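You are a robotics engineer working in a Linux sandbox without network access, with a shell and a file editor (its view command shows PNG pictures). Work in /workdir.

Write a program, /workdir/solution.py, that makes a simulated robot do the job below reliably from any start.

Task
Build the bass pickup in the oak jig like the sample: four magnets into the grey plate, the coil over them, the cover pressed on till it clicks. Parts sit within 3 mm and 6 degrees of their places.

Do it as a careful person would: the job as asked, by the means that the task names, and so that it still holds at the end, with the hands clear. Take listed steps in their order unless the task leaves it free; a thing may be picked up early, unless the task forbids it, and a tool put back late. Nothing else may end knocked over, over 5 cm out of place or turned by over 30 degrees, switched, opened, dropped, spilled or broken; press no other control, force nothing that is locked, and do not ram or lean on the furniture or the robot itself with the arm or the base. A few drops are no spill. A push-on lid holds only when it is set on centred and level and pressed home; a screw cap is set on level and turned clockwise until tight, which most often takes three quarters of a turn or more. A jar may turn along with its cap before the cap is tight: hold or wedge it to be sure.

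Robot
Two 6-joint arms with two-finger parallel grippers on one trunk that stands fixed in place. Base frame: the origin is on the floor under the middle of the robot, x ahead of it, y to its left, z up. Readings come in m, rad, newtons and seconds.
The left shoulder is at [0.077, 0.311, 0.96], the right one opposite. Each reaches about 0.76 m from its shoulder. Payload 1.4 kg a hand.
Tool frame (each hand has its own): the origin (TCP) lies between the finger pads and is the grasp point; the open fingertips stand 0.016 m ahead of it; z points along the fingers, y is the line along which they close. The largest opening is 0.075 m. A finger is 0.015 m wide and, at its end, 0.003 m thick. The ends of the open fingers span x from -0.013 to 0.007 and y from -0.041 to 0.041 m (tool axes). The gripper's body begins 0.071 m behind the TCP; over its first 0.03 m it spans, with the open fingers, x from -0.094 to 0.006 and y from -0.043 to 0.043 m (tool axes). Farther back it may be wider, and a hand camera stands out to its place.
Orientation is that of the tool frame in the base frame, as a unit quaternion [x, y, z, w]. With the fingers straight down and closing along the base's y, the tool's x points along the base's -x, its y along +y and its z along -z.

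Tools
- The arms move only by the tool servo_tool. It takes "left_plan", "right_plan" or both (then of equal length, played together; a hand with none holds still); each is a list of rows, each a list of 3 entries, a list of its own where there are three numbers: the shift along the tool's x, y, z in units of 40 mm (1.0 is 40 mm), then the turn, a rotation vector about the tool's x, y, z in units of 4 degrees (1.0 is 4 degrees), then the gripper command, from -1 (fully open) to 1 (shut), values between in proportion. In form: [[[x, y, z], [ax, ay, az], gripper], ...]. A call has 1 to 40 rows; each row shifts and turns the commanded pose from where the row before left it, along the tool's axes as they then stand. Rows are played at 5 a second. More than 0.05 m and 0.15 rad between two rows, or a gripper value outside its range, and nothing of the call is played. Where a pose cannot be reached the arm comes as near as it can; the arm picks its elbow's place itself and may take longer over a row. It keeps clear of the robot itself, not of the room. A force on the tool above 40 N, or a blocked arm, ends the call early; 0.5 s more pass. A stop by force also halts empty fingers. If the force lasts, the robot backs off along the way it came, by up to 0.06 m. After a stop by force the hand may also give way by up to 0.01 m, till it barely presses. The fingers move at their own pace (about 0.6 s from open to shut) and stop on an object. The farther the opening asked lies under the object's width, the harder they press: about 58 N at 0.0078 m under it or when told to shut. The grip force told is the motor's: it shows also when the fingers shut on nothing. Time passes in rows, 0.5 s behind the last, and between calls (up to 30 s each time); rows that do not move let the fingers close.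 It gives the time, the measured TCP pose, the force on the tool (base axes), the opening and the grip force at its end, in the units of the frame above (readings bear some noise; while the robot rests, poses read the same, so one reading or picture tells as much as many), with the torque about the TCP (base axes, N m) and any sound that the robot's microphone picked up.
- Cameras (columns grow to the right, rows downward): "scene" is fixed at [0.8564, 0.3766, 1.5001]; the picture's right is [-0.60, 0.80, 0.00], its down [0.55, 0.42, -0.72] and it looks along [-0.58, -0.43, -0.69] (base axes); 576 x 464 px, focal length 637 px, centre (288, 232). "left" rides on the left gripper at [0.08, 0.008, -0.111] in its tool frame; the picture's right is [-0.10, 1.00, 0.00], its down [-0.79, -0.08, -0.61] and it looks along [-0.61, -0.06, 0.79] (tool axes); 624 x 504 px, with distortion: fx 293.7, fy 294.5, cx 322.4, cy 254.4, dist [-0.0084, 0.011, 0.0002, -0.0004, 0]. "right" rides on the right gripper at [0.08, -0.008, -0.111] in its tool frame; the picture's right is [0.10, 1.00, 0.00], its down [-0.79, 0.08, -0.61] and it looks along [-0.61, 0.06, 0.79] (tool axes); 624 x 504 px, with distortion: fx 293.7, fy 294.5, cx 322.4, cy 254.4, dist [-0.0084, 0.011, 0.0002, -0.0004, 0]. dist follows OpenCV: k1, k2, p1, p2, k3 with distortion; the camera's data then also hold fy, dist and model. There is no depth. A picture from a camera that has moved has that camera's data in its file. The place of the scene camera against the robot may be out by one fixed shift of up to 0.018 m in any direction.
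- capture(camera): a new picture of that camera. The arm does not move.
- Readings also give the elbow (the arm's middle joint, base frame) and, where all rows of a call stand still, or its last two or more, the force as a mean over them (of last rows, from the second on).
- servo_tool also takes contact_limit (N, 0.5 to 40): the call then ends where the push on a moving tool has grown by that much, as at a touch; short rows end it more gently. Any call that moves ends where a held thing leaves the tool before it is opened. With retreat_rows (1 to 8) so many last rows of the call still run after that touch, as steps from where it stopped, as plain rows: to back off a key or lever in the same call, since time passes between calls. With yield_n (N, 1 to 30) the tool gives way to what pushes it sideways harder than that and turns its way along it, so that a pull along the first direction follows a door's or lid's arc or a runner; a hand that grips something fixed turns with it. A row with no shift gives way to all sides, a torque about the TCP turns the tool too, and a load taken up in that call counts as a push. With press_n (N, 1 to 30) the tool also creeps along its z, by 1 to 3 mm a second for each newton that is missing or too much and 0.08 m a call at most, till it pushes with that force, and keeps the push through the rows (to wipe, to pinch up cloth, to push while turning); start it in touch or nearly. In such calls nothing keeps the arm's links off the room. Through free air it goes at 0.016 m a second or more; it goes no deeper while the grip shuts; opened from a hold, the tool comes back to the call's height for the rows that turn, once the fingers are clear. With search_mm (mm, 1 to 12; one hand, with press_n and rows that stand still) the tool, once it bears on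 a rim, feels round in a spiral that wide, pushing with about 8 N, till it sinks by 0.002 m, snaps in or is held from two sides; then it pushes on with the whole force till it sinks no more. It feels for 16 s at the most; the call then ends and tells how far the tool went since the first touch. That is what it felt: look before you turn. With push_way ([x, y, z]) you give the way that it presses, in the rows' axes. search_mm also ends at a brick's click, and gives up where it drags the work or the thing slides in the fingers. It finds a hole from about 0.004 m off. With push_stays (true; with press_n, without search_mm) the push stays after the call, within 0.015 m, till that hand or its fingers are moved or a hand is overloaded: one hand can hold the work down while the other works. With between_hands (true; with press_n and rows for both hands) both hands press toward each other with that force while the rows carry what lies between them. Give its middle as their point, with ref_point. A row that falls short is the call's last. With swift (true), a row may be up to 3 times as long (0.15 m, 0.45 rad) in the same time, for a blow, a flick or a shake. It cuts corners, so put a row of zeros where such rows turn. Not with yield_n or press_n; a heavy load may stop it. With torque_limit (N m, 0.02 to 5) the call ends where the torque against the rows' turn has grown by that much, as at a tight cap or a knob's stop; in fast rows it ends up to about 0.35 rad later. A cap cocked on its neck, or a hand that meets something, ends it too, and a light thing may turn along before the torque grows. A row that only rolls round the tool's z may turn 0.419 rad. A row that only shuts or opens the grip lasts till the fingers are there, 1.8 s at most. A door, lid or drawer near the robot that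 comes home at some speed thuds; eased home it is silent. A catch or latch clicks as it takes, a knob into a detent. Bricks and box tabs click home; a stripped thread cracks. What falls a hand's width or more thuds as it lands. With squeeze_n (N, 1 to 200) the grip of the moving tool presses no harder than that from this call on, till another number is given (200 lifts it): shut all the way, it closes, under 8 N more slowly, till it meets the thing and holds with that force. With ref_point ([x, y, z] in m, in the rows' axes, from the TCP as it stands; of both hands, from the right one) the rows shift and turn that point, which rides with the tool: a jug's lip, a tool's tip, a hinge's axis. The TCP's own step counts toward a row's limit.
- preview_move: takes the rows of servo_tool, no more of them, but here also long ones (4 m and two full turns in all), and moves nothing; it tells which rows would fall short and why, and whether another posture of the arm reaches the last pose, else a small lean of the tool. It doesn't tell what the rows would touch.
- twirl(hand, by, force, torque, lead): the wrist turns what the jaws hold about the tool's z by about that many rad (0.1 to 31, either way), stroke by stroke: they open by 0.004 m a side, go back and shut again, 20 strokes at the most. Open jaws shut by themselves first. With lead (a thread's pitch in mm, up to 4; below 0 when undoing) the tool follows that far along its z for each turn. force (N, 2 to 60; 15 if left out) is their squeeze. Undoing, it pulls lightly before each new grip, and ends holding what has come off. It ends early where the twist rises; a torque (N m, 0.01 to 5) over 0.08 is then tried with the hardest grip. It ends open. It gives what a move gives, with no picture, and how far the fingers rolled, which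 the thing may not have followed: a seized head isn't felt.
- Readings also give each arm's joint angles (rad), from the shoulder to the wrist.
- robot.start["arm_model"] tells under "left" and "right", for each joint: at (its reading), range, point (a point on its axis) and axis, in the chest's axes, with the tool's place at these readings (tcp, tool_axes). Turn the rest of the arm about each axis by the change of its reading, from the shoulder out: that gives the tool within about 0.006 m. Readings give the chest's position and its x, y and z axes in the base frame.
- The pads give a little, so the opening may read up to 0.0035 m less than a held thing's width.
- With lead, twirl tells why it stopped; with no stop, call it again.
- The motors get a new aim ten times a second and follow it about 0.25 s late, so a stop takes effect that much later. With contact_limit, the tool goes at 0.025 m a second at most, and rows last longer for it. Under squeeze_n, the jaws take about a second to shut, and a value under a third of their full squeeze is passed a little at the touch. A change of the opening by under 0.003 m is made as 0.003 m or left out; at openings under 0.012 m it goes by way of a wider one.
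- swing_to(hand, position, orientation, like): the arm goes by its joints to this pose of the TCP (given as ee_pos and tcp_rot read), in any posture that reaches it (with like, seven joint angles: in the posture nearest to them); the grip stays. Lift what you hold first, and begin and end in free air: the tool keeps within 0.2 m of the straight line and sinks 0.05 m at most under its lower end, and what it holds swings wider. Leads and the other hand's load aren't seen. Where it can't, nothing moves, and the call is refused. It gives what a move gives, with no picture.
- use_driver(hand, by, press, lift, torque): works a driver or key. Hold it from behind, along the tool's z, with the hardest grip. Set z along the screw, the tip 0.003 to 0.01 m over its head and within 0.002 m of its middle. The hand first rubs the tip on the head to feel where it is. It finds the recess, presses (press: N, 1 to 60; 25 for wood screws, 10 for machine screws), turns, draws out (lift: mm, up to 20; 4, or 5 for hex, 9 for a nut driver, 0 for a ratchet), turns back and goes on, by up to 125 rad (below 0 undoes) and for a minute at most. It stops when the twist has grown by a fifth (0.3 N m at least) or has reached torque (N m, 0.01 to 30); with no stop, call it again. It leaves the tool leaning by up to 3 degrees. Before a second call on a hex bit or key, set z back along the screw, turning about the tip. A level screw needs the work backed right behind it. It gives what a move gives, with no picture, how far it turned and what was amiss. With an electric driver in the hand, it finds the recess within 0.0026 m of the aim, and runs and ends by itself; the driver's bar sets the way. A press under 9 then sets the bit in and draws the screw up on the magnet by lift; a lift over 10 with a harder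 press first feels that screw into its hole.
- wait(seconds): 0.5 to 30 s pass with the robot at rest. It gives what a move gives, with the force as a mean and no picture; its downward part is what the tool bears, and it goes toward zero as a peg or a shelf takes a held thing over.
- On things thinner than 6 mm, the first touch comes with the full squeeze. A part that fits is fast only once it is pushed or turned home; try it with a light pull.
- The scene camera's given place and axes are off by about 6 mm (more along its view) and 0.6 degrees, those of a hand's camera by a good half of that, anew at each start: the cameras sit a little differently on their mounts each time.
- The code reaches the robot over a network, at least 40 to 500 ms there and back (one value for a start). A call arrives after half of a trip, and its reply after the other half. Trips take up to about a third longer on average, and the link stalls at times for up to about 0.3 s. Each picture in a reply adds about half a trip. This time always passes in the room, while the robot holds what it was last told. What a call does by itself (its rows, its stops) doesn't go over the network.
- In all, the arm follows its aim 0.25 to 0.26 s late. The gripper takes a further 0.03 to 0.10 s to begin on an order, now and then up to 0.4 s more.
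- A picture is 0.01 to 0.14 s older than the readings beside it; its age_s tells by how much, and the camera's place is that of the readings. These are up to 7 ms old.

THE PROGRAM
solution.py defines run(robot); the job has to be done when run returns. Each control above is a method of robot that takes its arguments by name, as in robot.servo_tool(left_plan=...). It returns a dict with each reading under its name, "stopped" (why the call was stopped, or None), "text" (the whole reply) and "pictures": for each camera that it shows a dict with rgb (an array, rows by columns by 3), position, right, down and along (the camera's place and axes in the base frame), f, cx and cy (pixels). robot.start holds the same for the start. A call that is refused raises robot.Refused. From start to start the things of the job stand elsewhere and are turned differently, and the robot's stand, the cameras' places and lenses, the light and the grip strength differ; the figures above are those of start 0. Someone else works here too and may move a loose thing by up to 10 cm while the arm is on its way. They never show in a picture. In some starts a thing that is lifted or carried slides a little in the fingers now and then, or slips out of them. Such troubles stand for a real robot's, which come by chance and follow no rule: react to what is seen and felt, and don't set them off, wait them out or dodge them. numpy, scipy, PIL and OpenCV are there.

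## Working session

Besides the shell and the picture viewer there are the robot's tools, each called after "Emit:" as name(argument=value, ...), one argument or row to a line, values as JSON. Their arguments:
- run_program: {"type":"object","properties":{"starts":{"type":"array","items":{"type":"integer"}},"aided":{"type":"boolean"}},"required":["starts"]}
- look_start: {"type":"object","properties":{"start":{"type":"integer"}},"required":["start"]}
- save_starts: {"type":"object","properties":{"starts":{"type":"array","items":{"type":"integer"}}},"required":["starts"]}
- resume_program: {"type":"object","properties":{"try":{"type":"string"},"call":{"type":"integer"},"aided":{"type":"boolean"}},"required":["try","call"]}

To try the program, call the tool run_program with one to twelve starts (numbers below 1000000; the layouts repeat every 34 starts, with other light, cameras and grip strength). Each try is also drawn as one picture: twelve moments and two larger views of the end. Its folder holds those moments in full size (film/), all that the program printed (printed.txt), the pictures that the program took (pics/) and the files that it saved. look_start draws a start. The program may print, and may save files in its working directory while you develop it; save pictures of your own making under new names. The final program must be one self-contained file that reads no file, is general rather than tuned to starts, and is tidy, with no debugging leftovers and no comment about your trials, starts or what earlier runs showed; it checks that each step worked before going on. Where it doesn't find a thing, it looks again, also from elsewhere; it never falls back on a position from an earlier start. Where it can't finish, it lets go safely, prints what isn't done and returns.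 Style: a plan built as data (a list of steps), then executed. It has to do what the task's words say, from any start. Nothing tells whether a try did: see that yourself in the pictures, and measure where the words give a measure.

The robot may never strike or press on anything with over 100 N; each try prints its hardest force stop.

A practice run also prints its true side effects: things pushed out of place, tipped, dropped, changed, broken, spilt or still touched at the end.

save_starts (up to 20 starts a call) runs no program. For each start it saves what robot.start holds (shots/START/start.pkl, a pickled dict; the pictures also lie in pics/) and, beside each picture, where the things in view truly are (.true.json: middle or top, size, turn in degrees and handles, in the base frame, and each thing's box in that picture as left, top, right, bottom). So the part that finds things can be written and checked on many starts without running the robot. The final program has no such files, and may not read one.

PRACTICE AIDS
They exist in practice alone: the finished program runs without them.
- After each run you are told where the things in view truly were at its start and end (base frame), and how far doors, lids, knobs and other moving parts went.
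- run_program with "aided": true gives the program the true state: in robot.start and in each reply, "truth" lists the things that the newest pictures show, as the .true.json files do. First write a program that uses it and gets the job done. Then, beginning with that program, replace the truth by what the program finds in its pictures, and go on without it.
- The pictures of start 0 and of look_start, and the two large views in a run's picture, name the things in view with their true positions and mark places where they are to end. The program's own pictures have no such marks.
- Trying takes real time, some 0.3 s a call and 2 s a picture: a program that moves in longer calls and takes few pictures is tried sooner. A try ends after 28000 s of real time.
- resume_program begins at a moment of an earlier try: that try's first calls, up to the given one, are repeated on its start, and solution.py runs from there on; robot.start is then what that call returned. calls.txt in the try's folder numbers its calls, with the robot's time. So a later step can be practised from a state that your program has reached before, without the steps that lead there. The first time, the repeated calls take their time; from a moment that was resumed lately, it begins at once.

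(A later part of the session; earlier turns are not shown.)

```bash
cd /workdir && ls && wc -l src/*.py && cat mk.sh && cat rpt.sh
```

```text
__pycache__
cal1.pkl
cal1.py
cal2.pkl
cal2.py
cal3.py
cal4.py
devlib.py
devtail.py
ed.py
exp2.py
exp3.py
exp4.py
exp5.py
fing.pkl
fing1.py
kin.py
mk.sh
old
pics
rep.py
replay.py
rp
rpt.sh
runs
sheet.py
shots
shots.py
solution.py
src
start0
t1.py
t10.py
t11.py
t12.py
t2.py
t3.py
t4.py
t5.py
t6.py
t7.py
t8.py
t9.py
truth.py
view
vis0.py
x1.py
x2.py
x3.py
x4.py
x5.py
  145 src/a_geom.py
  250 src/b_vision.py
  143 src/c_world.py
  153 src/d_arm.py
  142 src/e_bench.py
  609 src/f_job.py
 1442 total
cd /workdir; cat src/[a-g]_*.py "$@" devtail.py > solution.py; python3 -m py_compile solution.py
#!/bin/sh
# short report of a batch: rpt.sh 027
cd /workdir
for d in runs/$1_start*; do
  echo "== $d $(grep -c '^   #' $d/say.txt) calls; $(grep -c 'REJECTED' $d/say.txt) rejected; snap $(grep -c 'heard: snap' $d/say.txt); pecks $(grep -c '  over seat [-0-9]' $d/say.txt)"
  grep "^FIT\|^relay\|^TROUBLE\|Error\|^press option" $d/say.txt | sed 's/np.float64//g' | cut -c1-${2:-110}
  grep "  press " $d/say.txt | tail -1
done
```

```bash
cd /workdir && cat src/a_geom.py src/b_vision.py
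```

```text
"""Builds the bass pickup in its jig: four magnets into the plate, the coil over them, the cover on top.

The arms read their own pose only roughly, so every picture of a hand camera is used twice: to place
the parts and to refine a model of that arm's errors.  Lengths are in metres, angles in radians, poses
are 4 x 4 matrices, and small motions are (turn, shift) six-vectors.
"""
import itertools
from collections import Counter
from dataclasses import dataclass, replace
from typing import Callable

import cv2
import numpy as np
from scipy.spatial.transform import Rotation

MM = 0.001
DEG = np.pi / 180
HANDS = ("right", "left")
TABLE = 0.800               # height of the bench top
PLATE = TABLE + 21 * MM     # height of the grey plate's face
PITCH = 19 * MM             # from hole to hole
HOLES = (np.arange(4) - 1.5) * PITCH
HOLE_DEPTH = 5 * MM
WIDE = 75 * MM              # largest opening of the fingers
RETRIES = 3                 # how often a step that failed is tried again


class Trouble(Exception):
    """A step did not work out."""


# ---------------------------------------------------------------- geometry

def pose(shift=(0, 0, 0), turn=(0, 0, 0)):
    shift, turn = np.broadcast_arrays(np.asarray(shift, float), np.asarray(turn, float))
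    out = np.zeros(shift.shape[:-1] + (4, 4))
    out[..., :3, :3] = Rotation.from_rotvec(turn.reshape(-1, 3).copy()).as_matrix().reshape(turn.shape + (3,))
    out[..., :3, 3] = shift
    out[..., 3, 3] = 1
    return out


def motion(six):
    return pose(six[..., 3:], six[..., :3])


def as_six(frame):
    turn = Rotation.from_matrix(frame[..., :3, :3].reshape(-1, 3, 3)).as_rotvec()
    return np.concatenate([turn.reshape(frame.shape[:-2] + (3,)), frame[..., :3, 3]], -1)


def inverse(frame):
    return np.linalg.inv(frame)


def apply(frame, points):
    return points @ np.swapaxes(frame[..., :3, :3], -1, -2) + frame[..., None, :3, 3]


def skew(vector):
    return np.cross(np.eye(3), vector[..., None, :])


def adjoint(frame):
    """Carries a small motion from the axes of a frame into those of its parent."""
    out = np.zeros(frame.shape[:-2] + (6, 6))
    out[..., :3, :3] = out[..., 3:, 3:] = frame[..., :3, :3]
    out[..., 3:, :3] = skew(frame[..., :3, 3]) @ frame[..., :3, :3]
    return out


def level(place, yaw=0.0):
    return pose(place, np.multiply.outer(yaw, (0, 0, 1)))


def raised(frame, height):
    return pose(np.multiply.outer(height, (0, 0, 1))) @ frame


def yaw_of(frame):
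    return np.arctan2(frame[..., 1, 0], frame[..., 0, 0])


def pointing_down(lean=0.0, tilt=0.0):
    """Tool axes over a level thing: leaning about the closing line (camera on top), tilted across it."""
    return (pose(turn=np.multiply.outer(tilt, (1, 0, 0))) @ np.diag([-1.0, 1, -1, 1])
            @ pose(turn=np.multiply.outer(lean, (0, 1, 0))))


class Chain:
    """The nominal kinematics of one arm."""

    USED = [0, 1, 3, 4, 5, 6]

    def __init__(self, model, origin):
        self.zero = np.array(model["at"])[self.USED]
        self.low, self.high = np.array(model["range"])[self.USED].T
        axes = np.array(model["axis"])[self.USED]
        axes /= np.linalg.norm(axes, axis=1, keepdims=True)
        self.points = np.array(model["point"])[self.USED] + origin
        self.screws = np.c_[axes, np.cross(self.points, axes)]
        self.spins = np.zeros((6, 4, 4))
        self.spins[:, :3, :3], self.spins[:, :3, 3] = skew(axes), self.screws[:, 3:]
        self.tool = pose(np.array(model["tcp"]) + origin,
                         Rotation.from_matrix(np.array(model["tool_axes"]).T).as_rotvec())

    def links(self, joints):
        """How each link has moved from where the model gives it."""
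        angle = (joints - self.zero)[..., None, None]
        own = np.eye(4) + np.sin(angle) * self.spins + (1 - np.cos(angle)) * (self.spins @ self.spins)
        return np.stack(list(itertools.accumulate(np.moveaxis(own, -3, 0), np.matmul)), -3)

    def forward(self, joints):
        return self.links(joints)[..., -1, :, :] @ self.tool

    def jacobian(self, joints):
        """The tool's pose, and its motion in its own axes for a turn of each joint."""
        links = self.links(joints)
        tool = links[..., -1, :, :] @ self.tool
        columns = adjoint(inverse(tool)[..., None, :, :] @ links) @ self.screws[..., None]
        return tool, np.swapaxes(columns[..., 0], -1, -2)

    def solve(self, target, joints=None):
        """Joint angles for a pose, elbow up; NaN where it is out of reach."""
        if joints is None:
            wrist = apply(target, np.array([[-0.043, 0, -0.13]]))[..., 0, :2] - self.points[0, :2]
            bearing = np.arctan2(wrist[..., 1], wrist[..., 0])
            roll = (bearing - np.arctan2(-target[..., 0, 1], target[..., 1, 1]) + np.pi) % (2 * np.pi) - np.pi
            joints = np.stack(np.broadcast_arrays(bearing, 0.8, 1.5, 0.9, np.pi / 2, roll), -1)
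        for _ in range(25):
            tool, slope = self.jacobian(joints)
            miss = as_six(inverse(tool) @ target)
            if np.abs(miss).max() < 1e-6:
                break
            back = np.swapaxes(slope, -1, -2)
            step = np.linalg.solve(back @ slope + 1e-6 * np.eye(6), back @ miss[..., None])[..., 0]
            joints = joints + step / np.maximum(1, np.abs(step).max(-1, keepdims=True) / 0.4)
        return np.where(np.abs(miss).max(-1, keepdims=True) < 1e-4, joints, np.nan)

    def room(self, joints, elbow=0.62):
        """How far the worst joint is from its end; a nearly straight elbow counts as an end."""
        low = np.maximum(self.low, [-9, -9, elbow, -9, 0.5, -9])
        high = np.minimum(self.high, [9, 9, 9, 9, 2.64, 9])
        return np.nan_to_num(np.minimum(joints - low, high - joints).min(-1), nan=-1.0)


# ---------------------------------------------------------------- shapes and pictures

GREY, BLUE, WARM, TINT = range(4)


@dataclass
class Edge:
    """A line of points where one of these colour channels steps; sign is that of the step along the normals, 0 for either."""
    points: np.ndarray
    normals: np.ndarray
    channels: list
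    sign: int
    slant: tuple = (-99, 99)    # it shows to rays that cross it outward by so much for each unit that they fall


def rounded(length, width, radius, z=0.0, x=0.0, step=3 * MM):
    """Points and outward normals round a level rectangle with round corners."""
    points, normals = [], []
    half = np.array([length, width]) / 2 - radius
    for quarter, corner in enumerate(half * [[1, 1], [-1, 1], [-1, -1], [1, -1]]):
        count = max(4, int(2 * radius / step)) if radius > 3.5 * MM else 0
        for angle in (quarter + (np.arange(count) + 0.5) / max(count, 1)) * np.pi / 2:
            normals.append([np.cos(angle), np.sin(angle)])
            points.append(corner)
        normal = np.array([-np.sin(quarter * np.pi / 2), np.cos(quarter * np.pi / 2)])
        side = 2 * half[quarter % 2]
        count = int(side / step)
        for run in (np.arange(count) + 0.5) / max(count, 1) * side:
            normals.append(normal)
            points.append(corner + run * np.array([-normal[1], normal[0]]))
    normals = np.pad(normals, ((0, 0), (0, 1)))
    return np.pad(points, ((0, 0), (0, 1))) + radius * normals + [x, 0, z], normals


def circles(diameter, places=(0,), heights=(0,), step=3 * MM):
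    rings = [rounded(diameter, diameter, diameter / 2, z, x, step) for x in places for z in heights]
    return np.vstack([ring[0] for ring in rings]), np.vstack([ring[1] for ring in rings])


class Shape:
    """A kind of thing.  Its frame lies in the middle of its top, x along its length, z up."""

    def __init__(self, name, size, corner, proof, edges):
        self.name, self.size, self.corner = name, np.array(size), corner
        self.proof = proof      # the share of its outline that has to show
        self.round = size[0] == size[1]
        counts = [len(edge.points) for edge in edges]
        self.points = np.vstack([edge.points for edge in edges])
        self.normals = np.vstack([edge.normals for edge in edges])
        self.edges = edges
        self.line = np.repeat(range(len(edges)), counts)
        self.sign = np.repeat([edge.sign for edge in edges], counts)
        self.uses = np.repeat([np.isin(range(4), edge.channels) for edge in edges], counts, axis=0)
        self.slant = np.repeat([edge.slant for edge in edges], counts, axis=0).T
        self.shell = np.vstack([rounded(size[0], size[1], corner, z)[0] for z in (0, -size[2])])


JIG = Shape("jig", (130 * MM, 56 * MM, 21 * MM), 3 * MM, 0.65, [
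    Edge(*circles(10.2 * MM, HOLES), [GREY], 1),
    Edge(*rounded(96 * MM, 34 * MM, 3 * MM), [BLUE], -1),
    Edge(*rounded(130 * MM, 56 * MM, 3 * MM, -7.3 * MM, step=4 * MM), [WARM], -1, (0, 0.9)),
    Edge(*rounded(130 * MM, 56 * MM, 3 * MM, -20.5 * MM, step=4 * MM), [WARM], -1, (-99, 0))])
SAMPLE = Shape("sample", (98 * MM, 38 * MM, 29 * MM), 3 * MM, 0.8, [
    Edge(*circles(9.2 * MM, HOLES), [GREY], -1)])
MAGNET = Shape("magnet", (9.5 * MM, 9.5 * MM, 21 * MM), 4.75 * MM, 0.5, [
    Edge(*circles(9.3 * MM, heights=[-0.7 * MM], step=1.5 * MM), [GREY, TINT], -1)])
COIL = Shape("coil", (85 * MM, 25 * MM, 12 * MM), 10 * MM, 0.65, [
    Edge(*rounded(85 * MM, 25 * MM, 10 * MM), [BLUE], -1),
    Edge(*rounded(68 * MM, 11 * MM, 4 * MM), [BLUE], 1)])
COVER = Shape("cover", (92 * MM, 31 * MM, 15.5 * MM), 4 * MM, 0.8, [
    Edge(*circles(10.4 * MM, HOLES), [GREY], 1),
    Edge(*rounded(92 * MM, 31 * MM, 4 * MM, step=5 * MM), [GREY], 0, (0, 99)),
    Edge(*rounded(92 * MM, 31 * MM, 4 * MM, -15.5 * MM, step=5 * MM), [GREY], 0, (-99, 0))])
FITTED = {COVER: Shape("cover", COVER.size, COVER.corner, 0.7, [       # how a part looks in the jig, if different
    Edge(*circles(9.3 * MM, HOLES), [GREY], -1),
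    Edge(*rounded(92 * MM, 31 * MM, 4 * MM, step=4 * MM), [GREY], 1, (0, 99)),
    Edge(*rounded(92 * MM, 31 * MM, 4 * MM, -15.5 * MM, step=4 * MM), [GREY], 1, (-99, 0))])}

# Corners of one finger in the tool frame with the hand shut, and the lines that its camera sees of it.
FINGER = np.array([[6.15, 2.65, 15.86], [6.41, 7.43, -11.91], [6.85, 26.95, -59.9],
                   [4.81, 0.22, 16.39], [-8.83, -0.31, 11.37], [-44.02, 1.76, -28.8]]) * MM
FINGER_LINES = ((0, 1, 8), (1, 2, 16), (3, 0, 2), (4, 3, 3), (5, 4, 16))
FINGER_ROOT = np.array([[7, 0, -66], [7, 38, -66], [-60, 0, -60], [-60, 30, -60]]) * MM
PALM_ROW = 365              # below this row a hand camera sees only its own gripper


def fingers(opening):
    """The outline of both fingers as the camera on that hand sees it."""
    points, normals = [], []
    for side, (a, b, count) in itertools.product((1, -1), FINGER_LINES):
        start, end = (FINGER[[a, b]] + [0, opening / 2, 0]) * [1, side, 1]
        share = np.linspace(0.12, 0.88, count) if count > 2 else np.array([0.4, 0.6])
        normal = side * np.cross(end - start, start - [0.08, 0, -0.111])
        points.append(start + np.outer(share, end - start))
        normals.append(np.tile(normal / np.linalg.norm(normal), (count, 1)))
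    return Shape("fingers", (WIDE, WIDE / 2, WIDE), 0, 0.55, [Edge(np.vstack(points), np.vstack(normals), [BLUE], 1)])


@dataclass
class Sighting:
    """A shape fitted in a picture.  Moving it by a small motion m misfits by slope @ m + misfit."""
    pose: np.ndarray        # in the camera's frame
    slope: np.ndarray
    misfit: np.ndarray
    seen: float             # share of the outline that was in view
    found: float            # share of that which showed where it should


class Picture:
    """One camera picture with its lens.  All points are given in the camera's frame."""

    def __init__(self, data):
        self.rgb = data["rgb"]
        red, green, blue = cv2.split(self.rgb.astype(np.float32))
        self.channels = np.dstack([(red + green + blue) / 3, blue, red - blue, 100 * (red + 20) / (blue + 20)])
        self.focal = np.array([data["f"], data.get("fy", data["f"])])
        self.centre = np.array([data["cx"], data["cy"]])
        self.bend = np.array(data.get("dist", np.zeros(5)))
        axes = np.array([data["right"], data["down"], data["along"]]).T
        self.told = pose(data["position"], Rotation.from_matrix(axes).as_rotvec())
        self.blocked = np.zeros(self.rgb.shape[:2], np.uint8)

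    def project(self, points):
        depth = np.maximum(points[..., 2], 0.01)
        x, y = points[..., 0] / depth, points[..., 1] / depth
        k1, k2, p1, p2, k3 = self.bend
        r2 = np.minimum(x * x + y * y, 4)
        gain = 1 + r2 * (k1 + r2 * (k2 + r2 * k3))
        return np.stack([x * gain + 2 * p1 * x * y + p2 * (r2 + 2 * x * x),
                         y * gain + 2 * p2 * x * y + p1 * (r2 + 2 * y * y)], -1) * self.focal + self.centre

    @staticmethod
    def sample(image, pixels, outside=0, blend=cv2.INTER_LINEAR):
        flat = pixels.reshape(-1, pixels.shape[-2], 2).astype(np.float32)
        return cv2.remap(image, flat, None, blend, borderValue=outside).reshape(pixels.shape[:-1] + image.shape[2:])

    def hidden(self, solids, margin=2):
        """A mask of what is blocked anyway and of what these convex solids cover."""
        mask = np.zeros_like(self.blocked)
        for solid in solids:
            cv2.fillConvexPoly(mask, cv2.convexHull(np.round(self.project(solid)).astype(np.int32)), 1)
        mask[:2] = mask[-2:] = mask[:, :2] = mask[:, -2:] = 1
        return self.blocked | cv2.dilate(mask, cv2.getStructuringElement(cv2.MORPH_ELLIPSE, (2 * margin + 1,) * 2))

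    def outline(self, shape, frame, mask):
        """Pixels and pixel normals of a shape's edge points, which of them face the camera and which are in view."""
        points = apply(frame, shape.points)
        normals = shape.normals @ frame[:3, :3].T
        along = np.cross(points if shape.name == "fingers" else frame[:3, 2], normals)
        pixels = self.project(points)
        run = self.project(points + 1e-4 * along) - pixels
        across = run[:, ::-1] * [1, -1] / np.maximum(np.linalg.norm(run, axis=1, keepdims=True), 1e-12)
        across *= np.sign(np.sum((self.project(points + 1e-4 * normals) - pixels) * across, 1, keepdims=True))
        slant = np.sum(points * normals, 1) / np.maximum(np.abs(points @ frame[:3, 2]), 0.01)
        facing = (slant > shape.slant[0]) & (slant < shape.slant[1])
        return pixels, across, facing, facing & (self.sample(mask, pixels, 1, cv2.INTER_NEAREST) == 0)

    def steps(self, shape, pixels, across, reach, either):
        """How far along each normal the expected step lies, and its height."""
        run = np.arange(-reach - 1.5, reach + 1.51, 0.5)
        strip = (pixels[:, None] + run[:, None] * across[:, None]
                 + np.multiply.outer([-1, 0, 1], across[:, None, ::-1] * [1, -1]))
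        profile = self.sample(self.channels, strip, 0, cv2.INTER_CUBIC).mean(0)
        rise = (profile[:, 4:] + profile[:, 3:-1] - profile[:, 1:-3] - profile[:, :-4]) / 3
        sign = shape.sign[:, None, None]
        rise = np.where(either | (sign == 0), np.abs(rise), sign * rise)
        rise = np.where(shape.uses[:, None], rise, -np.inf).max(-1)
        peak = (rise[:, 1:-1] >= rise[:, :-2]) & (rise[:, 1:-1] >= rise[:, 2:])
        best = (rise[:, 1:-1] * peak * np.exp(-0.5 * (run[3:-3] / reach) ** 2)).argmax(1)
        rows = np.arange(len(best))
        before, top, after = (rise[rows, best + i] for i in range(3))
        offset = run[best + 3] + 0.5 * np.clip(0.5 * (before - after) / np.minimum(before - 2 * top + after, -1e-6), -1, 1)
        return offset, top * peak[rows, best]

    def fit(self, shape, frame, doubt, mask, reach=4.0, faint=4.0, either=False):
        """Fits a shape's outline, starting from a pose that is good to about `doubt` (a six-vector)."""
        lines = np.eye(shape.line.max() + 1)[shape.line]
        nudges = motion(1e-5 * np.eye(6))
        start, widths = frame, np.zeros(lines.shape[1])
        for span in np.geomspace(reach, 1.5, 4):
            pixels, across, facing, visible = self.outline(shape, frame, mask)
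            offset, height = self.steps(shape, pixels, across, np.ceil(span), either)
            used = visible & (height > faint)
            if used.sum() < 6:
                return Sighting(start, np.zeros((6, 6)), np.zeros(6), visible.sum() / facing.sum(), 0.0)
            moved = self.project(apply(frame @ nudges, shape.points))
            slope = np.c_[np.sum((moved - pixels) * across, -1).T / 1e-5, lines][used]
            firm = 1 / np.r_[doubt, np.full(len(widths), 0.4)]
            strayed = np.r_[as_six(inverse(start) @ frame), 0 * widths]
            change = np.r_[np.zeros(6), widths]
            for scale in span * np.array([1, 0.5, 0.3, 0.2, 0.2]):
                weight = 1 / np.hypot(1, (slope @ change - offset[used]) / scale) / max(0.45, span / 3)
                change = np.linalg.lstsq(np.vstack([slope * weight[:, None], np.diag(firm)]),
                                         np.r_[offset[used] * weight, -strayed * firm], rcond=None)[0]
            frame, widths = frame @ motion(change[:6]), change[6:]
        misfit = slope @ change - offset[used]
        system = np.vstack([np.c_[slope[:, 6:], slope[:, :6], misfit] * weight[:, None],
                            np.c_[np.diag(firm[6:]), np.zeros((len(widths), 6)), widths * firm[6:]]])
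        reduced = np.linalg.qr(system, mode="r")[len(widths):len(widths) + 6, len(widths):]
        return Sighting(frame, reduced[:, :6], reduced[:, 6], visible.sum() / facing.sum(),
                        np.sum(np.abs(misfit) < 0.6) / visible.sum())

    def bright_disc(self, frame):
        """Whether an evenly bright spot lies here on an evenly darker ground, as a magnet's end does on the bench."""
        rings = np.multiply.outer((1 * MM, 2.5 * MM, 7.5 * MM, 10 * MM), circles(10 * MM)[1])
        inner, outer = np.split(self.sample(self.channels, self.project(apply(frame, rings)))[..., GREY], 2)
        step = np.median(inner) - np.median(outer)
        return step > 0.2 * np.median(outer) and np.percentile(inner, 10) - np.percentile(outer, 90) > 0.65 * step

    def search(self, shape, frame, half, yaws, mask, scales=(1.0,), cell=1.25 * MM):
        """Slides a shape's top outline over the plane of `frame`; gives (score, pose, scale), best first."""
        pad = int(0.6 * shape.size[0] / cell) + 3
        xs, ys = (np.arange(-n, n + 1) * cell for n in np.round(np.array(half) / cell).astype(int) + pad)
        pixels = self.project(apply(frame, np.stack(np.broadcast_arrays(xs, ys[:, None], 0.0), -1)))
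        free = 1 - self.sample(mask, pixels, 1, cv2.INTER_NEAREST).astype(np.float32)
        if not free.any():
            return []
        top = np.flatnonzero((shape.points[:, 2] > -1 * MM) & (shape.sign != 0))
        plan = self.sample(self.channels, pixels)
        bearings = np.arange(16, dtype=np.float32)[:, None, None] * np.float32(np.pi / 8)
        fits = {}
        for channel in np.flatnonzero(shape.uses[top].any(0)):
            flat = cv2.GaussianBlur(np.log(plan[..., channel] + 20), (0, 0), 0.8)
            dx, dy = cv2.Sobel(flat, -1, 1, 0) / 8, cv2.Sobel(flat, -1, 0, 1) / 8
            size = np.hypot(dx, dy)
            cosine = (dx * np.cos(bearings) + dy * np.sin(bearings)) / (size + 1e-6)
            fits[channel] = cosine * cosine * cosine * (size / (size + 0.025) * free)
        slopes = {line: np.max([fits[channel] for channel in shape.edges[line].channels], 0) for line in set(shape.line[top])}
        best = np.zeros((len(ys) - 2 * pad, len(xs) - 2 * pad), np.float32)
        choice = np.zeros(best.shape, int)
        options = list(itertools.product(yaws, scales))
        for index, (yaw, scale) in enumerate(options):
            turn = level((0, 0, 0), yaw)
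            cells = np.round(apply(turn, shape.points[top])[:, :2] * scale / cell).astype(int) + pad
            normals = apply(turn, shape.normals[top]) * shape.sign[top, None]
            ways = np.round(np.arctan2(normals[:, 1], normals[:, 0]) * 8 / np.pi).astype(int) % 16
            total, count = np.zeros_like(best), np.zeros_like(best)
            for (column, row), way, line in zip(cells, ways, shape.line[top]):
                window = np.s_[row:row + best.shape[0], column:column + best.shape[1]]
                total += slopes[line][way][window]
                count += free[window]
            total /= np.maximum(count, 0.7 * len(top))
            choice[total > best] = index
            best = np.maximum(best, total)
        peaks = np.argwhere((best > 0.25) & (best == cv2.dilate(best, np.ones((9, 9)))))
        found = [(best[row, column], frame @ level((xs[column + pad], ys[row + pad], 0), options[choice[row, column]][0]),
                  options[choice[row, column]][1]) for row, column in peaks]
        return sorted(found, key=lambda entry: -entry[0])
```

```bash
cd /workdir && cat src/c_world.py src/d_arm.py src/e_bench.py
```

```text
# ---------------------------------------------------------------- what is known of the arms and the parts

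class Calibration:
    """How the true pose of one hand follows from its joint readings."""

    # Joint zeros, sag of the three lifting joints, play in the joints, the arm's foot, the tool's seat.
    ZERO, SAG, PLAY, FOOT, SEAT = np.s_[0:6], np.s_[6:9], np.s_[9:15], np.s_[15:21], np.s_[21:27]
    USUAL = np.r_[np.zeros(6), -0.015, -0.06, -0.08, np.array([2.8, 1.1, 0, 0, 1.6, 0]) * 1e-3, np.zeros(12)]
    DOUBT = np.r_[[0.04] * 6, 0.02, 0.035, 0.05, [0.001] * 6, [0.004] * 3, [2 * MM] * 3, [0.005] * 3, [1.5 * MM] * 3]

    def __init__(self, chain, mount):
        self.chain = chain
        self.mount = mount      # the camera in the tool frame
        self.errors = self.USUAL.copy()

    def levers(self, joints):
        """How much the wrist rises for a turn of each lifting joint."""
        tool, slope = self.chain.jacobian(joints)
        moves = adjoint(pose((0.043, 0, 0.13))) @ slope
        return (tool[..., None, 2, :3] @ moves[..., 3:, 1:4])[..., 0, :]

    def bent(self, joints, pull):
        change = self.errors[self.ZERO] + self.errors[self.PLAY] * pull + 0 * joints
        change[..., 1:4] += self.errors[self.SAG] * self.levers(joints)
        return change

    def foot(self):
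        origin = pose(self.chain.points[0])
        return origin @ motion(self.errors[self.FOOT]) @ inverse(origin)

    def tool(self, joints, pull=0.0):
        return self.foot() @ self.chain.forward(joints + self.bent(joints, pull)) @ motion(self.errors[self.SEAT])

    def slope(self, joints, pull):
        """The tool's motion in its own axes for a change of each error."""
        tool, turns = self.chain.jacobian(joints + self.bent(joints, pull))
        return np.concatenate([turns, turns[..., 1:4] * self.levers(joints)[..., None, :], turns * pull[..., None, :],
                               adjoint(inverse(tool) @ pose(self.chain.points[0])), np.eye(6) + 0 * turns], -1)

    def joints(self, tool, near=None, pull=0.0):
        """The readings at which the tool truly has this pose; NaN where it is out of reach."""
        true = self.chain.solve(inverse(self.foot()) @ tool @ inverse(motion(self.errors[self.SEAT])), near)
        known = np.nan_to_num(true)
        return true - self.bent(known - self.bent(known, pull), pull)


class Thing:
    """Something that rests level on the bench."""

    def __init__(self, shape, frame):
        self.shape = shape
        self.place = np.array([yaw_of(frame), frame[0, 3], frame[1, 3]])
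        self.top = frame[2, 3]

    @property
    def pose(self):
        return level((*self.place[1:], self.top), self.place[0])


class View:
    """A picture of a hand camera, the readings at that time, and the things measured in it."""

    def __init__(self, picture, calibration, joints, pull, loose=1.0):
        self.picture, self.calibration, self.joints, self.pull = picture, calibration, joints, pull
        self.stray = np.zeros(6)    # what the calibration does not explain of this one pose
        self.doubt = loose * np.array([0.0015] * 3 + [0.4 * MM] * 3)
        self.sightings = {}
        self.hints = {}             # by shape, what a search of the whole picture gave

    @property
    def tool(self):
        return self.calibration.tool(self.joints, self.pull) @ motion(self.stray)

    @property
    def camera(self):
        return self.tool @ self.calibration.mount


class World:
    """Adjusts the calibrations and the places of the things to all views at once."""

    FIRST, LATEST = 12, 36      # how many of the first and of the latest views are kept

    def __init__(self):
        self.views = []
        self.cost = 0.0

    def adjust(self, rounds=3):
        views = [view for view in self.views if view.sightings]
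        arms = list(dict.fromkeys(view.calibration for view in views))
        things = list(dict.fromkeys(thing for view in views for thing in view.sightings))
        blocks = ([(arm, arm.errors, arm.USUAL, arm.DOUBT) for arm in arms]
                  + [(thing, thing.place, thing.place.copy(), [0.01 if thing.shape.round else 1, 1, 1]) for thing in things]
                  + [(view, view.stray, 0, view.doubt) for view in views])
        ends = np.cumsum([0] + [len(block[1]) for block in blocks])
        span = {block[0]: np.arange(a, b) for block, a, b in zip(blocks, ends, ends[1:])}
        firm = 1 / np.concatenate([block[3] for block in blocks] or [[]])
        for _ in range(rounds if views else 0):
            strayed = np.concatenate([values - usual for _, values, usual, _ in blocks]) * firm
            matrix, pressure, cost = np.diag(firm ** 2), strayed * firm, strayed @ strayed
            for arm in arms:
                own = [view for view in views if view.calibration is arm]
                joints, pull, stray = (np.array(part) for part in zip(*((v.joints, v.pull, v.stray) for v in own)))
                tools, slopes = arm.tool(joints, pull) @ motion(stray), arm.slope(joints, pull)
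                index, seen, sights = zip(*((i, *entry) for i, v in enumerate(own) for entry in v.sightings.items()))
                places = np.array([(*thing.place, thing.top) for thing in seen])
                in_tool = inverse(tools[list(index)]) @ level(places[:, 1:], places[:, 0])
                misses = as_six(inverse(arm.mount @ np.array([sight.pose for sight in sights])) @ in_tool)
                for i, thing, sight, miss, by_tool, frame in zip(index, seen, sights, misses, -adjoint(inverse(in_tool)),
                                                                 level((0, 0, 0), -places[:, 0])):
                    rows = sight.slope @ np.c_[by_tool @ slopes[i], adjoint(frame)[:, 2:5], by_tool]
                    misfit = sight.slope @ miss + sight.misfit
                    columns = np.r_[span[arm], span[thing], span[own[i]]]
                    matrix[np.ix_(columns, columns)] += rows.T @ rows
                    pressure[columns] += rows.T @ misfit
                    cost += misfit @ misfit
            step = -np.linalg.solve(matrix, pressure)
            self.cost = cost + step @ pressure
            for owner, values, _, _ in blocks:
                values += step[span[owner]]
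            if np.abs(step).max() < 0.002:
                break

    def accept(self, view, thing, sighting, limit=40.0):
        """Takes a sighting in, unless it contradicts the others."""
        if view not in self.views:
            self.views.append(view)
            if len(self.views) > self.FIRST + self.LATEST:
                del self.views[self.FIRST]
                self.adjust()
        before, place = self.cost, thing.place.copy()
        vague = sighting.slope * [0.02, 0.006, 0.002, 0.1 * MM, 0.1 * MM, 0.5 * MM]     # the shapes are not exact
        soften = np.linalg.inv(np.linalg.cholesky(np.eye(6) + vague @ vague.T))
        view.sightings[thing] = replace(sighting, slope=soften @ sighting.slope, misfit=soften @ sighting.misfit)
        self.adjust(5)
        if self.cost < before + limit:
            return True
        del view.sightings[thing]
        view.stray[:], thing.place[:], self.cost = 0, place, before
        self.adjust(5)
        return False


# ---------------------------------------------------------------- one arm with its camera

class Arm:
    """Moves one arm through true poses, allowing for its calibration and for the friction in its joints."""

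    FRICTION = np.array([4, 18, 12, 13, 10, 6]) * 1e-3     # how far a joint trails its command
    STIFFNESS = np.array([80, 80, 80, 10, 10, 10])         # newton metres for each radian that it trails
    MOST_GIVE = np.array([1, 1, 1, 1, 2, 2]) * 0.18        # trailing by more counts as being blocked

    def __init__(self, robot, hand):
        self.robot, self.hand = robot, hand
        self.chain = Chain(robot.start["arm_model"][hand], np.array(robot.start["chest position"]))
        self.heard = ""             # the sounds since this was last cleared
        self.take(robot.start)
        told = pose(robot.start[hand + "_ee_pos"], Rotation.from_quat(robot.start[hand + "_tcp_rot"]).as_rotvec())
        self.told_mount = inverse(told) @ Picture(robot.start["pictures"][hand]).told
        self.calibration = Calibration(self.chain, self.told_mount)
        self.aim = self.chain.solve(told, self.joints)      # the joint angles last commanded
        self.lead = np.outer((-0.8, 0.8), self.FRICTION)    # command minus outcome, turning back and forth
        self.grip = WIDE
        self.way = np.ones(6)       # which way each joint turned in the last descent
        self.finger_sightings = []
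        self.load = None

    def take(self, reply):
        self.reply = reply
        self.heard += str(reply.get("heard", ""))
        self.joints = np.array(reply[self.hand + "_joint angles"])[Chain.USED]
        self.opening = reply[self.hand + "_opening"]
        self.stray = np.zeros(6)
        return reply

    @property
    def pull(self):
        return np.clip((self.joints - self.aim) / self.FRICTION * 2, -1, 1)

    @property
    def tool(self):
        return self.calibration.tool(self.joints, self.pull) @ motion(self.stray)

    def row(self, six):
        return [(six[3:] / 0.04).tolist(), (six[:3] / (4 * DEG)).tolist(), float(1 - 2 * self.grip / WIDE)]

    def play(self, path=(), grip=None, rest=0, pace=1.0, **options):
        """Commands these joint angles in turn, then rests for some rows."""
        self.grip = self.grip if grip is None else grip
        stations = [self.aim]
        for goal in np.clip(np.reshape(path, (-1, 6)), self.chain.low + 0.005, self.chain.high - 0.005):
            start = stations[-1]
            poses = self.chain.forward(np.linspace(start, goal, 9))
            steps = as_six(inverse(poses[:-1]) @ poses[1:]) * 8
            size = max(np.linalg.norm(steps[:, :3], axis=1).max() / 0.12, np.linalg.norm(steps[:, 3:], axis=1).max() / 0.035)
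            stations += list(np.linspace(start, goal, int(size / pace) + 2)[1:])
        poses = self.chain.forward(np.array(stations + stations[-1:] * rest))
        rows = [self.row(six) for six in as_six(inverse(poses[:-1]) @ poses[1:])]
        for first in range(0, len(rows), 40):
            reply = self.take(self.robot.servo_tool(**{self.hand + "_plan": rows[first:first + 40]}, **options))
            if reply["stopped"] or any("out of reach" in key for key in reply):
                self.relax()
                raise Trouble(f"the {self.hand} arm was stopped on its way")
        self.aim = stations[-1]

    def swing(self, joints):
        """Commands joint angles outright, which also ends any doubt about what was last commanded."""
        target = self.chain.forward(joints)
        self.take(self.robot.swing_to(hand=self.hand, position=target[:3, 3].tolist(),
                                      orientation=Rotation.from_matrix(target[:3, :3]).as_quat().tolist(),
                                      like=np.insert(joints, 2, 0).tolist()))
        self.aim = joints

    def along(self, tools):
        path = self.calibration.joints(tools)
        if not np.isfinite(path).all():
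            raise Trouble(f"the {self.hand} arm cannot reach that far")
        return path

    def leads(self, way):
        return np.where(way > 0, self.lead[1], self.lead[0])

    def descend(self, target, further=0.0, height=20 * MM):
        """Comes straight down onto a pose with every joint already pulling its way, and maybe creeps further."""
        path = self.along(raised(target, np.linspace(height, 0, 5)))
        self.way = np.where(path[-1] >= path[0], 1, -1)
        slack = np.clip(0.012 - np.abs(path[-1] - path[0]), 0.003, 0.006)
        self.play([path[0] + self.leads(-self.way) - self.way * slack], rest=1)
        if further:
            depths = np.r_[0, 0, np.linspace(0, further, int(further / (3 * MM)) + 2)[1:]]
            path = np.vstack([path, self.along(raised(target, -depths))])
        self.play(path + self.leads(self.way), rest=2)

    def learn(self, target, share):
        """Notes by how much the joints have missed the target of the last descent."""
        goal, reached = self.along(np.array([target, self.tool]))
        self.lead[(self.way > 0).astype(int), np.arange(6)] += share * np.clip(goal - reached, -0.03, 0.03)

    def rise(self, height):
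        """Goes straight up by that much, or as far as the arm reaches."""
        path = self.calibration.joints(raised(self.tool, np.linspace(0, height, 6)), self.joints)
        path = path[np.logical_and.accumulate(self.chain.room(path, 0.5) > min(0, self.chain.room(self.joints, 0.5) - 0.01))]
        if len(path) > 1:
            way = np.clip((path[-1] - path[0]) / 0.015, -1, 1)
            self.play(path + np.abs(way) * self.leads(way), rest=1)

    def relax(self):
        """Stops pushing on whatever the hand touches."""
        self.swing(self.joints)

    def give(self, joints, point, force):
        """By how much the joints trail their commands under a push at a point of the tool, both in its axes."""
        wrench = np.concatenate([np.cross(point, force), force], -1)
        return (wrench[..., None, :] @ self.chain.jacobian(joints)[1])[..., 0, :] / self.STIFFNESS

    def press(self, point, force):
        """Pushes with this force, in the axes of the bench, at a point of the tool that is in touch already."""
        goal = self.joints + self.give(self.joints, point, force @ self.tool[:3, :3])
        self.play(np.linspace(self.aim, goal, 5)[1:], rest=3)

    def look(self, loose=1.0):
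        picture = Picture(self.robot.capture(camera=self.hand)["pictures"][self.hand])
        self.block(picture)
        return View(picture, self.calibration, self.joints, self.pull, loose)

    def block(self, picture):
        finger = np.vstack([FINGER, FINGER_ROOT]) + [0, self.opening / 2, 0]
        seen = inverse(self.calibration.mount)
        picture.blocked = picture.hidden([apply(seen, finger[part] * [1, side, 1]) for side in (1, -1)
                                          for part in ([0, 1, 3, 4, 5], [1, 2, 5, 6, 7, 8, 9])], 3)
        picture.blocked[PALM_ROW:] = 1

    def find_fingers(self, picture):
        """Refines where the camera sits from the outline of the fingers in its picture."""
        shape, told = fingers(self.opening), inverse(self.told_mount)
        picture.blocked[:] = 0
        mask = picture.hidden([])
        frame = inverse(self.calibration.mount)
        if not self.finger_sightings:
            pixels, across, _, _ = picture.outline(shape, told, mask)
            side, depth = np.arange(-10, 10.1, 0.5) * MM, np.arange(-12, 12.1, 3) * MM
            tries = pose(list(itertools.product(side, side, depth))) @ told
            pixels = picture.project(apply(tries, shape.points))
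            shade = np.log(picture.channels[..., BLUE] + 20)
            rise = picture.sample(shade, pixels + 1.5 * across) - picture.sample(shade, pixels - 1.5 * across)
            frame = tries[np.tanh(rise / 0.2).mean(1).argmax()]
        doubt = np.array([0.005] * 3 + [3 * MM] * 3)
        sighting = picture.fit(shape, frame, doubt, mask, faint=2.5)
        if sighting.found > shape.proof:
            self.finger_sightings.append(sighting)
            slopes = [np.diag(1 / doubt)] + [s.slope for s in self.finger_sightings]
            goals = [np.zeros(6)] + [s.slope @ as_six(inverse(told) @ s.pose) - s.misfit for s in self.finger_sightings]
            self.calibration.mount = inverse(told @ motion(np.linalg.lstsq(np.vstack(slopes), np.concatenate(goals), rcond=None)[0]))
        self.block(picture)


# ---------------------------------------------------------------- room to move

def hand_surface(opening):
    """Points on the fingers, the gripper's body, its camera and the wrist, in the tool frame."""
    points = []
    for z in (16, 12, 8, 3, -3, -9, -15, -22, -29, -36, -43, -50, -57, -64):
        back = np.interp(z, (-64, -29, 8, 16), (-94, -45, -13, -6))
        thick = np.interp(z, (-60, -12, 16), (27, 7.5, 3))
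        for x in np.linspace(back, 6.5, 4 if z > -20 else 2):
            points += [(x, side * (opening / 2 / MM + y), z) for side in (1, -1) for y in (0, thick / 2, thick)]
    points += itertools.product((-94, -45, 6), np.linspace(-43, 43, 11), (-71, -101))
    points += itertools.product((62, 98), (-24, -8, 8, 24), (-95, -130))
    points += itertools.product((-78, -8), (-35, 0, 35), (-130, -170))
    return np.array(points) * MM


class Bench:
    """Knows how near a point is to the things on the bench, and to tall clutter."""

    CELL = 10 * MM
    XS, YS = np.arange(0.2, 0.85, CELL), np.arange(-0.5, 0.5, CELL)
    ZS = TABLE + np.arange(35, 106, 10) * MM
    LOW = TABLE + 13 * MM       # flat clutter is not mapped: only the fingertips go below this

    def __init__(self):
        self.voxels = np.stack(np.meshgrid(self.XS, self.YS, self.ZS, indexing="ij"), -1)
        self.suspect = np.zeros(self.voxels.shape[:3], bool)
        self.empty = np.zeros(self.voxels.shape[:3], bool)
        self.heights = np.full(self.voxels.shape[:2], self.LOW)

    def carve(self, view):
        """Space through which the bare bench top shows is empty."""
        picture, mask = view.picture, view.picture.hidden([])
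        grey, warm = (cv2.blur(picture.channels[..., channel], (3, 3)) for channel in (GREY, WARM))
        clutter = cv2.dilate(((warm > 0.22 * (grey + 20)) | (grey > 225)).astype(np.uint8), np.ones((5, 5)))
        points = apply(inverse(view.camera), self.voxels.reshape(len(self.XS), -1, 3))
        pixels = picture.project(points)
        seen = (picture.sample(mask, pixels, 1, cv2.INTER_NEAREST) == 0) & (points[..., 2] > 0.05)
        hit = picture.sample(clutter, pixels, 0, cv2.INTER_NEAREST) > 0
        self.suspect |= (seen & hit).reshape(self.empty.shape)
        self.empty |= (seen & ~hit).reshape(self.empty.shape)

    def map(self, things):
        """Tall clutter is what has never shown as empty, from the bench top up, where no known thing stands."""
        layers = np.logical_and.accumulate(self.suspect & ~self.empty, -1).sum(-1)
        for thing in things:
            layers[self.gap(thing, self.voxels[:, :, 0] * [1, 1, 0]) < (45 * MM if thing.shape in (JIG, SAMPLE) else 10 * MM)] = 0
        self.heights = cv2.dilate(np.r_[self.LOW, self.ZS + 5 * MM][layers], np.ones((3, 3)))

    @staticmethod
    def gap(thing, points):
        local = apply(inverse(thing.pose), points)
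        beyond = np.abs(local[..., :2]) - (thing.shape.size[:2] / 2 - thing.shape.corner)
        aside = np.linalg.norm(np.maximum(beyond, 0), axis=-1) + np.minimum(beyond.max(-1), 0) - thing.shape.corner
        return np.maximum(aside, local[..., 2])

    def gaps(self, tools, points, things):
        """For each tool pose, the least distance of these points of the hand to the clutter and to each thing."""
        placed = apply(tools, points)
        rows = np.clip(np.round((placed[..., 0] - self.XS[0]) / self.CELL).astype(int), 0, len(self.XS) - 1)
        columns = np.clip(np.round((placed[..., 1] - self.YS[0]) / self.CELL).astype(int), 0, len(self.YS) - 1)
        ground = self.heights[rows, columns]
        ground[(ground == self.LOW) & (np.linalg.norm(points[:, [0, 2]], axis=1) < 50 * MM)] = TABLE - 5 * MM
        return np.stack([(placed[..., 2] - ground).min(-1)] + [self.gap(thing, placed).min(-1) for thing in things], -1)


# ---------------------------------------------------------------- choosing how to hold a part

@dataclass
class Handling:
    """How one kind of part is held and put in."""
    leans: np.ndarray           # leans of the hand worth trying
    tilts: tuple                # by how much the part may be tilted as it goes in, for the sake of reach
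    tips: float                 # height of the fingertips over the part's foot
    plays: tuple                # how much wider than the part the fingers may open
    entry: float                # height over its seat at which it first has to fit
    accuracy: float             # how near it has to be aimed to go in


HANDLING = {
    MAGNET: Handling(np.arange(-40, 31, 5) * DEG, (0,), 9.5 * MM, (14 * MM, 9 * MM, 6 * MM), HOLE_DEPTH, 0.9 * MM),
    COIL: Handling(np.arange(-40, 41, 5) * DEG, (0, 4, -4, 8, -8), 3 * MM, (14 * MM, 8 * MM), 16 * MM, 0.9 * MM),
    COVER: Handling(np.arange(-40, 41, 5) * DEG, (0, 4, -4, 8, -8), 5 * MM, (14 * MM, 8 * MM), 12 * MM, 0.9 * MM),
}


def grasp(shape, lean):
    """The tool's pose in the frame of a part that it holds."""
    tool = pointing_down(lean) @ pose((0, 0, -11 * MM))
    lowest = apply(tool, np.array([[-6, 0, 16], [6, 0, 16]]) * MM)[..., 2].min(-1)
    return raised(tool, HANDLING[shape].tips - shape.size[2] - lowest)


@dataclass
class Posture:
    """One way for a hand to stand at a part."""
    cost: float
    turn: np.ndarray            # from the part's own frame to the one in which it is held
    opening: float


def postures(arm, bench, things, shape, frame, grasps, tilts=(0,)):
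    """For each grasp, the easiest posture in which this arm has the part at that frame."""
    yaws = np.arange(0, 360, 10 if shape.round else 180) * DEG
    yaw, tilt = (grid.ravel() for grid in np.meshgrid(yaws, np.array(tilts) * DEG))
    turns = level((0, 0, 0), yaw) @ pose(turn=np.outer(tilt, (1, 0, 0)))
    tools = frame @ turns @ grasps[:, None]
    room = np.minimum(*(arm.chain.room(arm.calibration.joints(raised(tools, height))) + allowance
                        for height, allowance in ((0, 0), (28 * MM, 0.03))))
    things = [thing for thing in things if thing.top > frame[2, 3] - shape.size[2] + HOLE_DEPTH + 1 * MM]
    plays = HANDLING[shape].plays
    costs = np.full(room.shape + (len(plays),), np.inf)
    fine = room > 0.03
    for index, play in enumerate(plays):
        gaps = bench.gaps(tools[fine], hand_surface(shape.size[1] + play), things)
        cramped = 3 * np.sum((1 - np.minimum(gaps / (9 * MM), 1)) ** 2, -1) + 0.4 * index
        costs[fine, index] = np.where(gaps.min(-1) > 1 * MM, cramped, np.inf)
    costs += (3 * (1 - np.minimum(room / 0.3, 1)) ** 2 - 0.2 * np.minimum(room, 0.6) + (tilt / (7 * DEG)) ** 2)[..., None]
    best = [np.unravel_index(cost.argmin(), cost.shape) for cost in costs]
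    return [Posture(cost[i, j], turns[i], shape.size[1] + plays[j]) for cost, (i, j) in zip(costs, best)]


@dataclass
class Transfer:
    """One way to take a part from one place to another."""
    cost: float
    arm: Arm
    grasp: np.ndarray
    take: Posture
    put: Posture



@dataclass
class Load:
    """A part in the fingers."""
    shape: Shape
    seat: np.ndarray            # its pose in the tool frame
    seen: np.ndarray            # its pose as the hand's camera measured it then
    origin: np.ndarray          # where it was taken from
    taken: Posture              # and how
```

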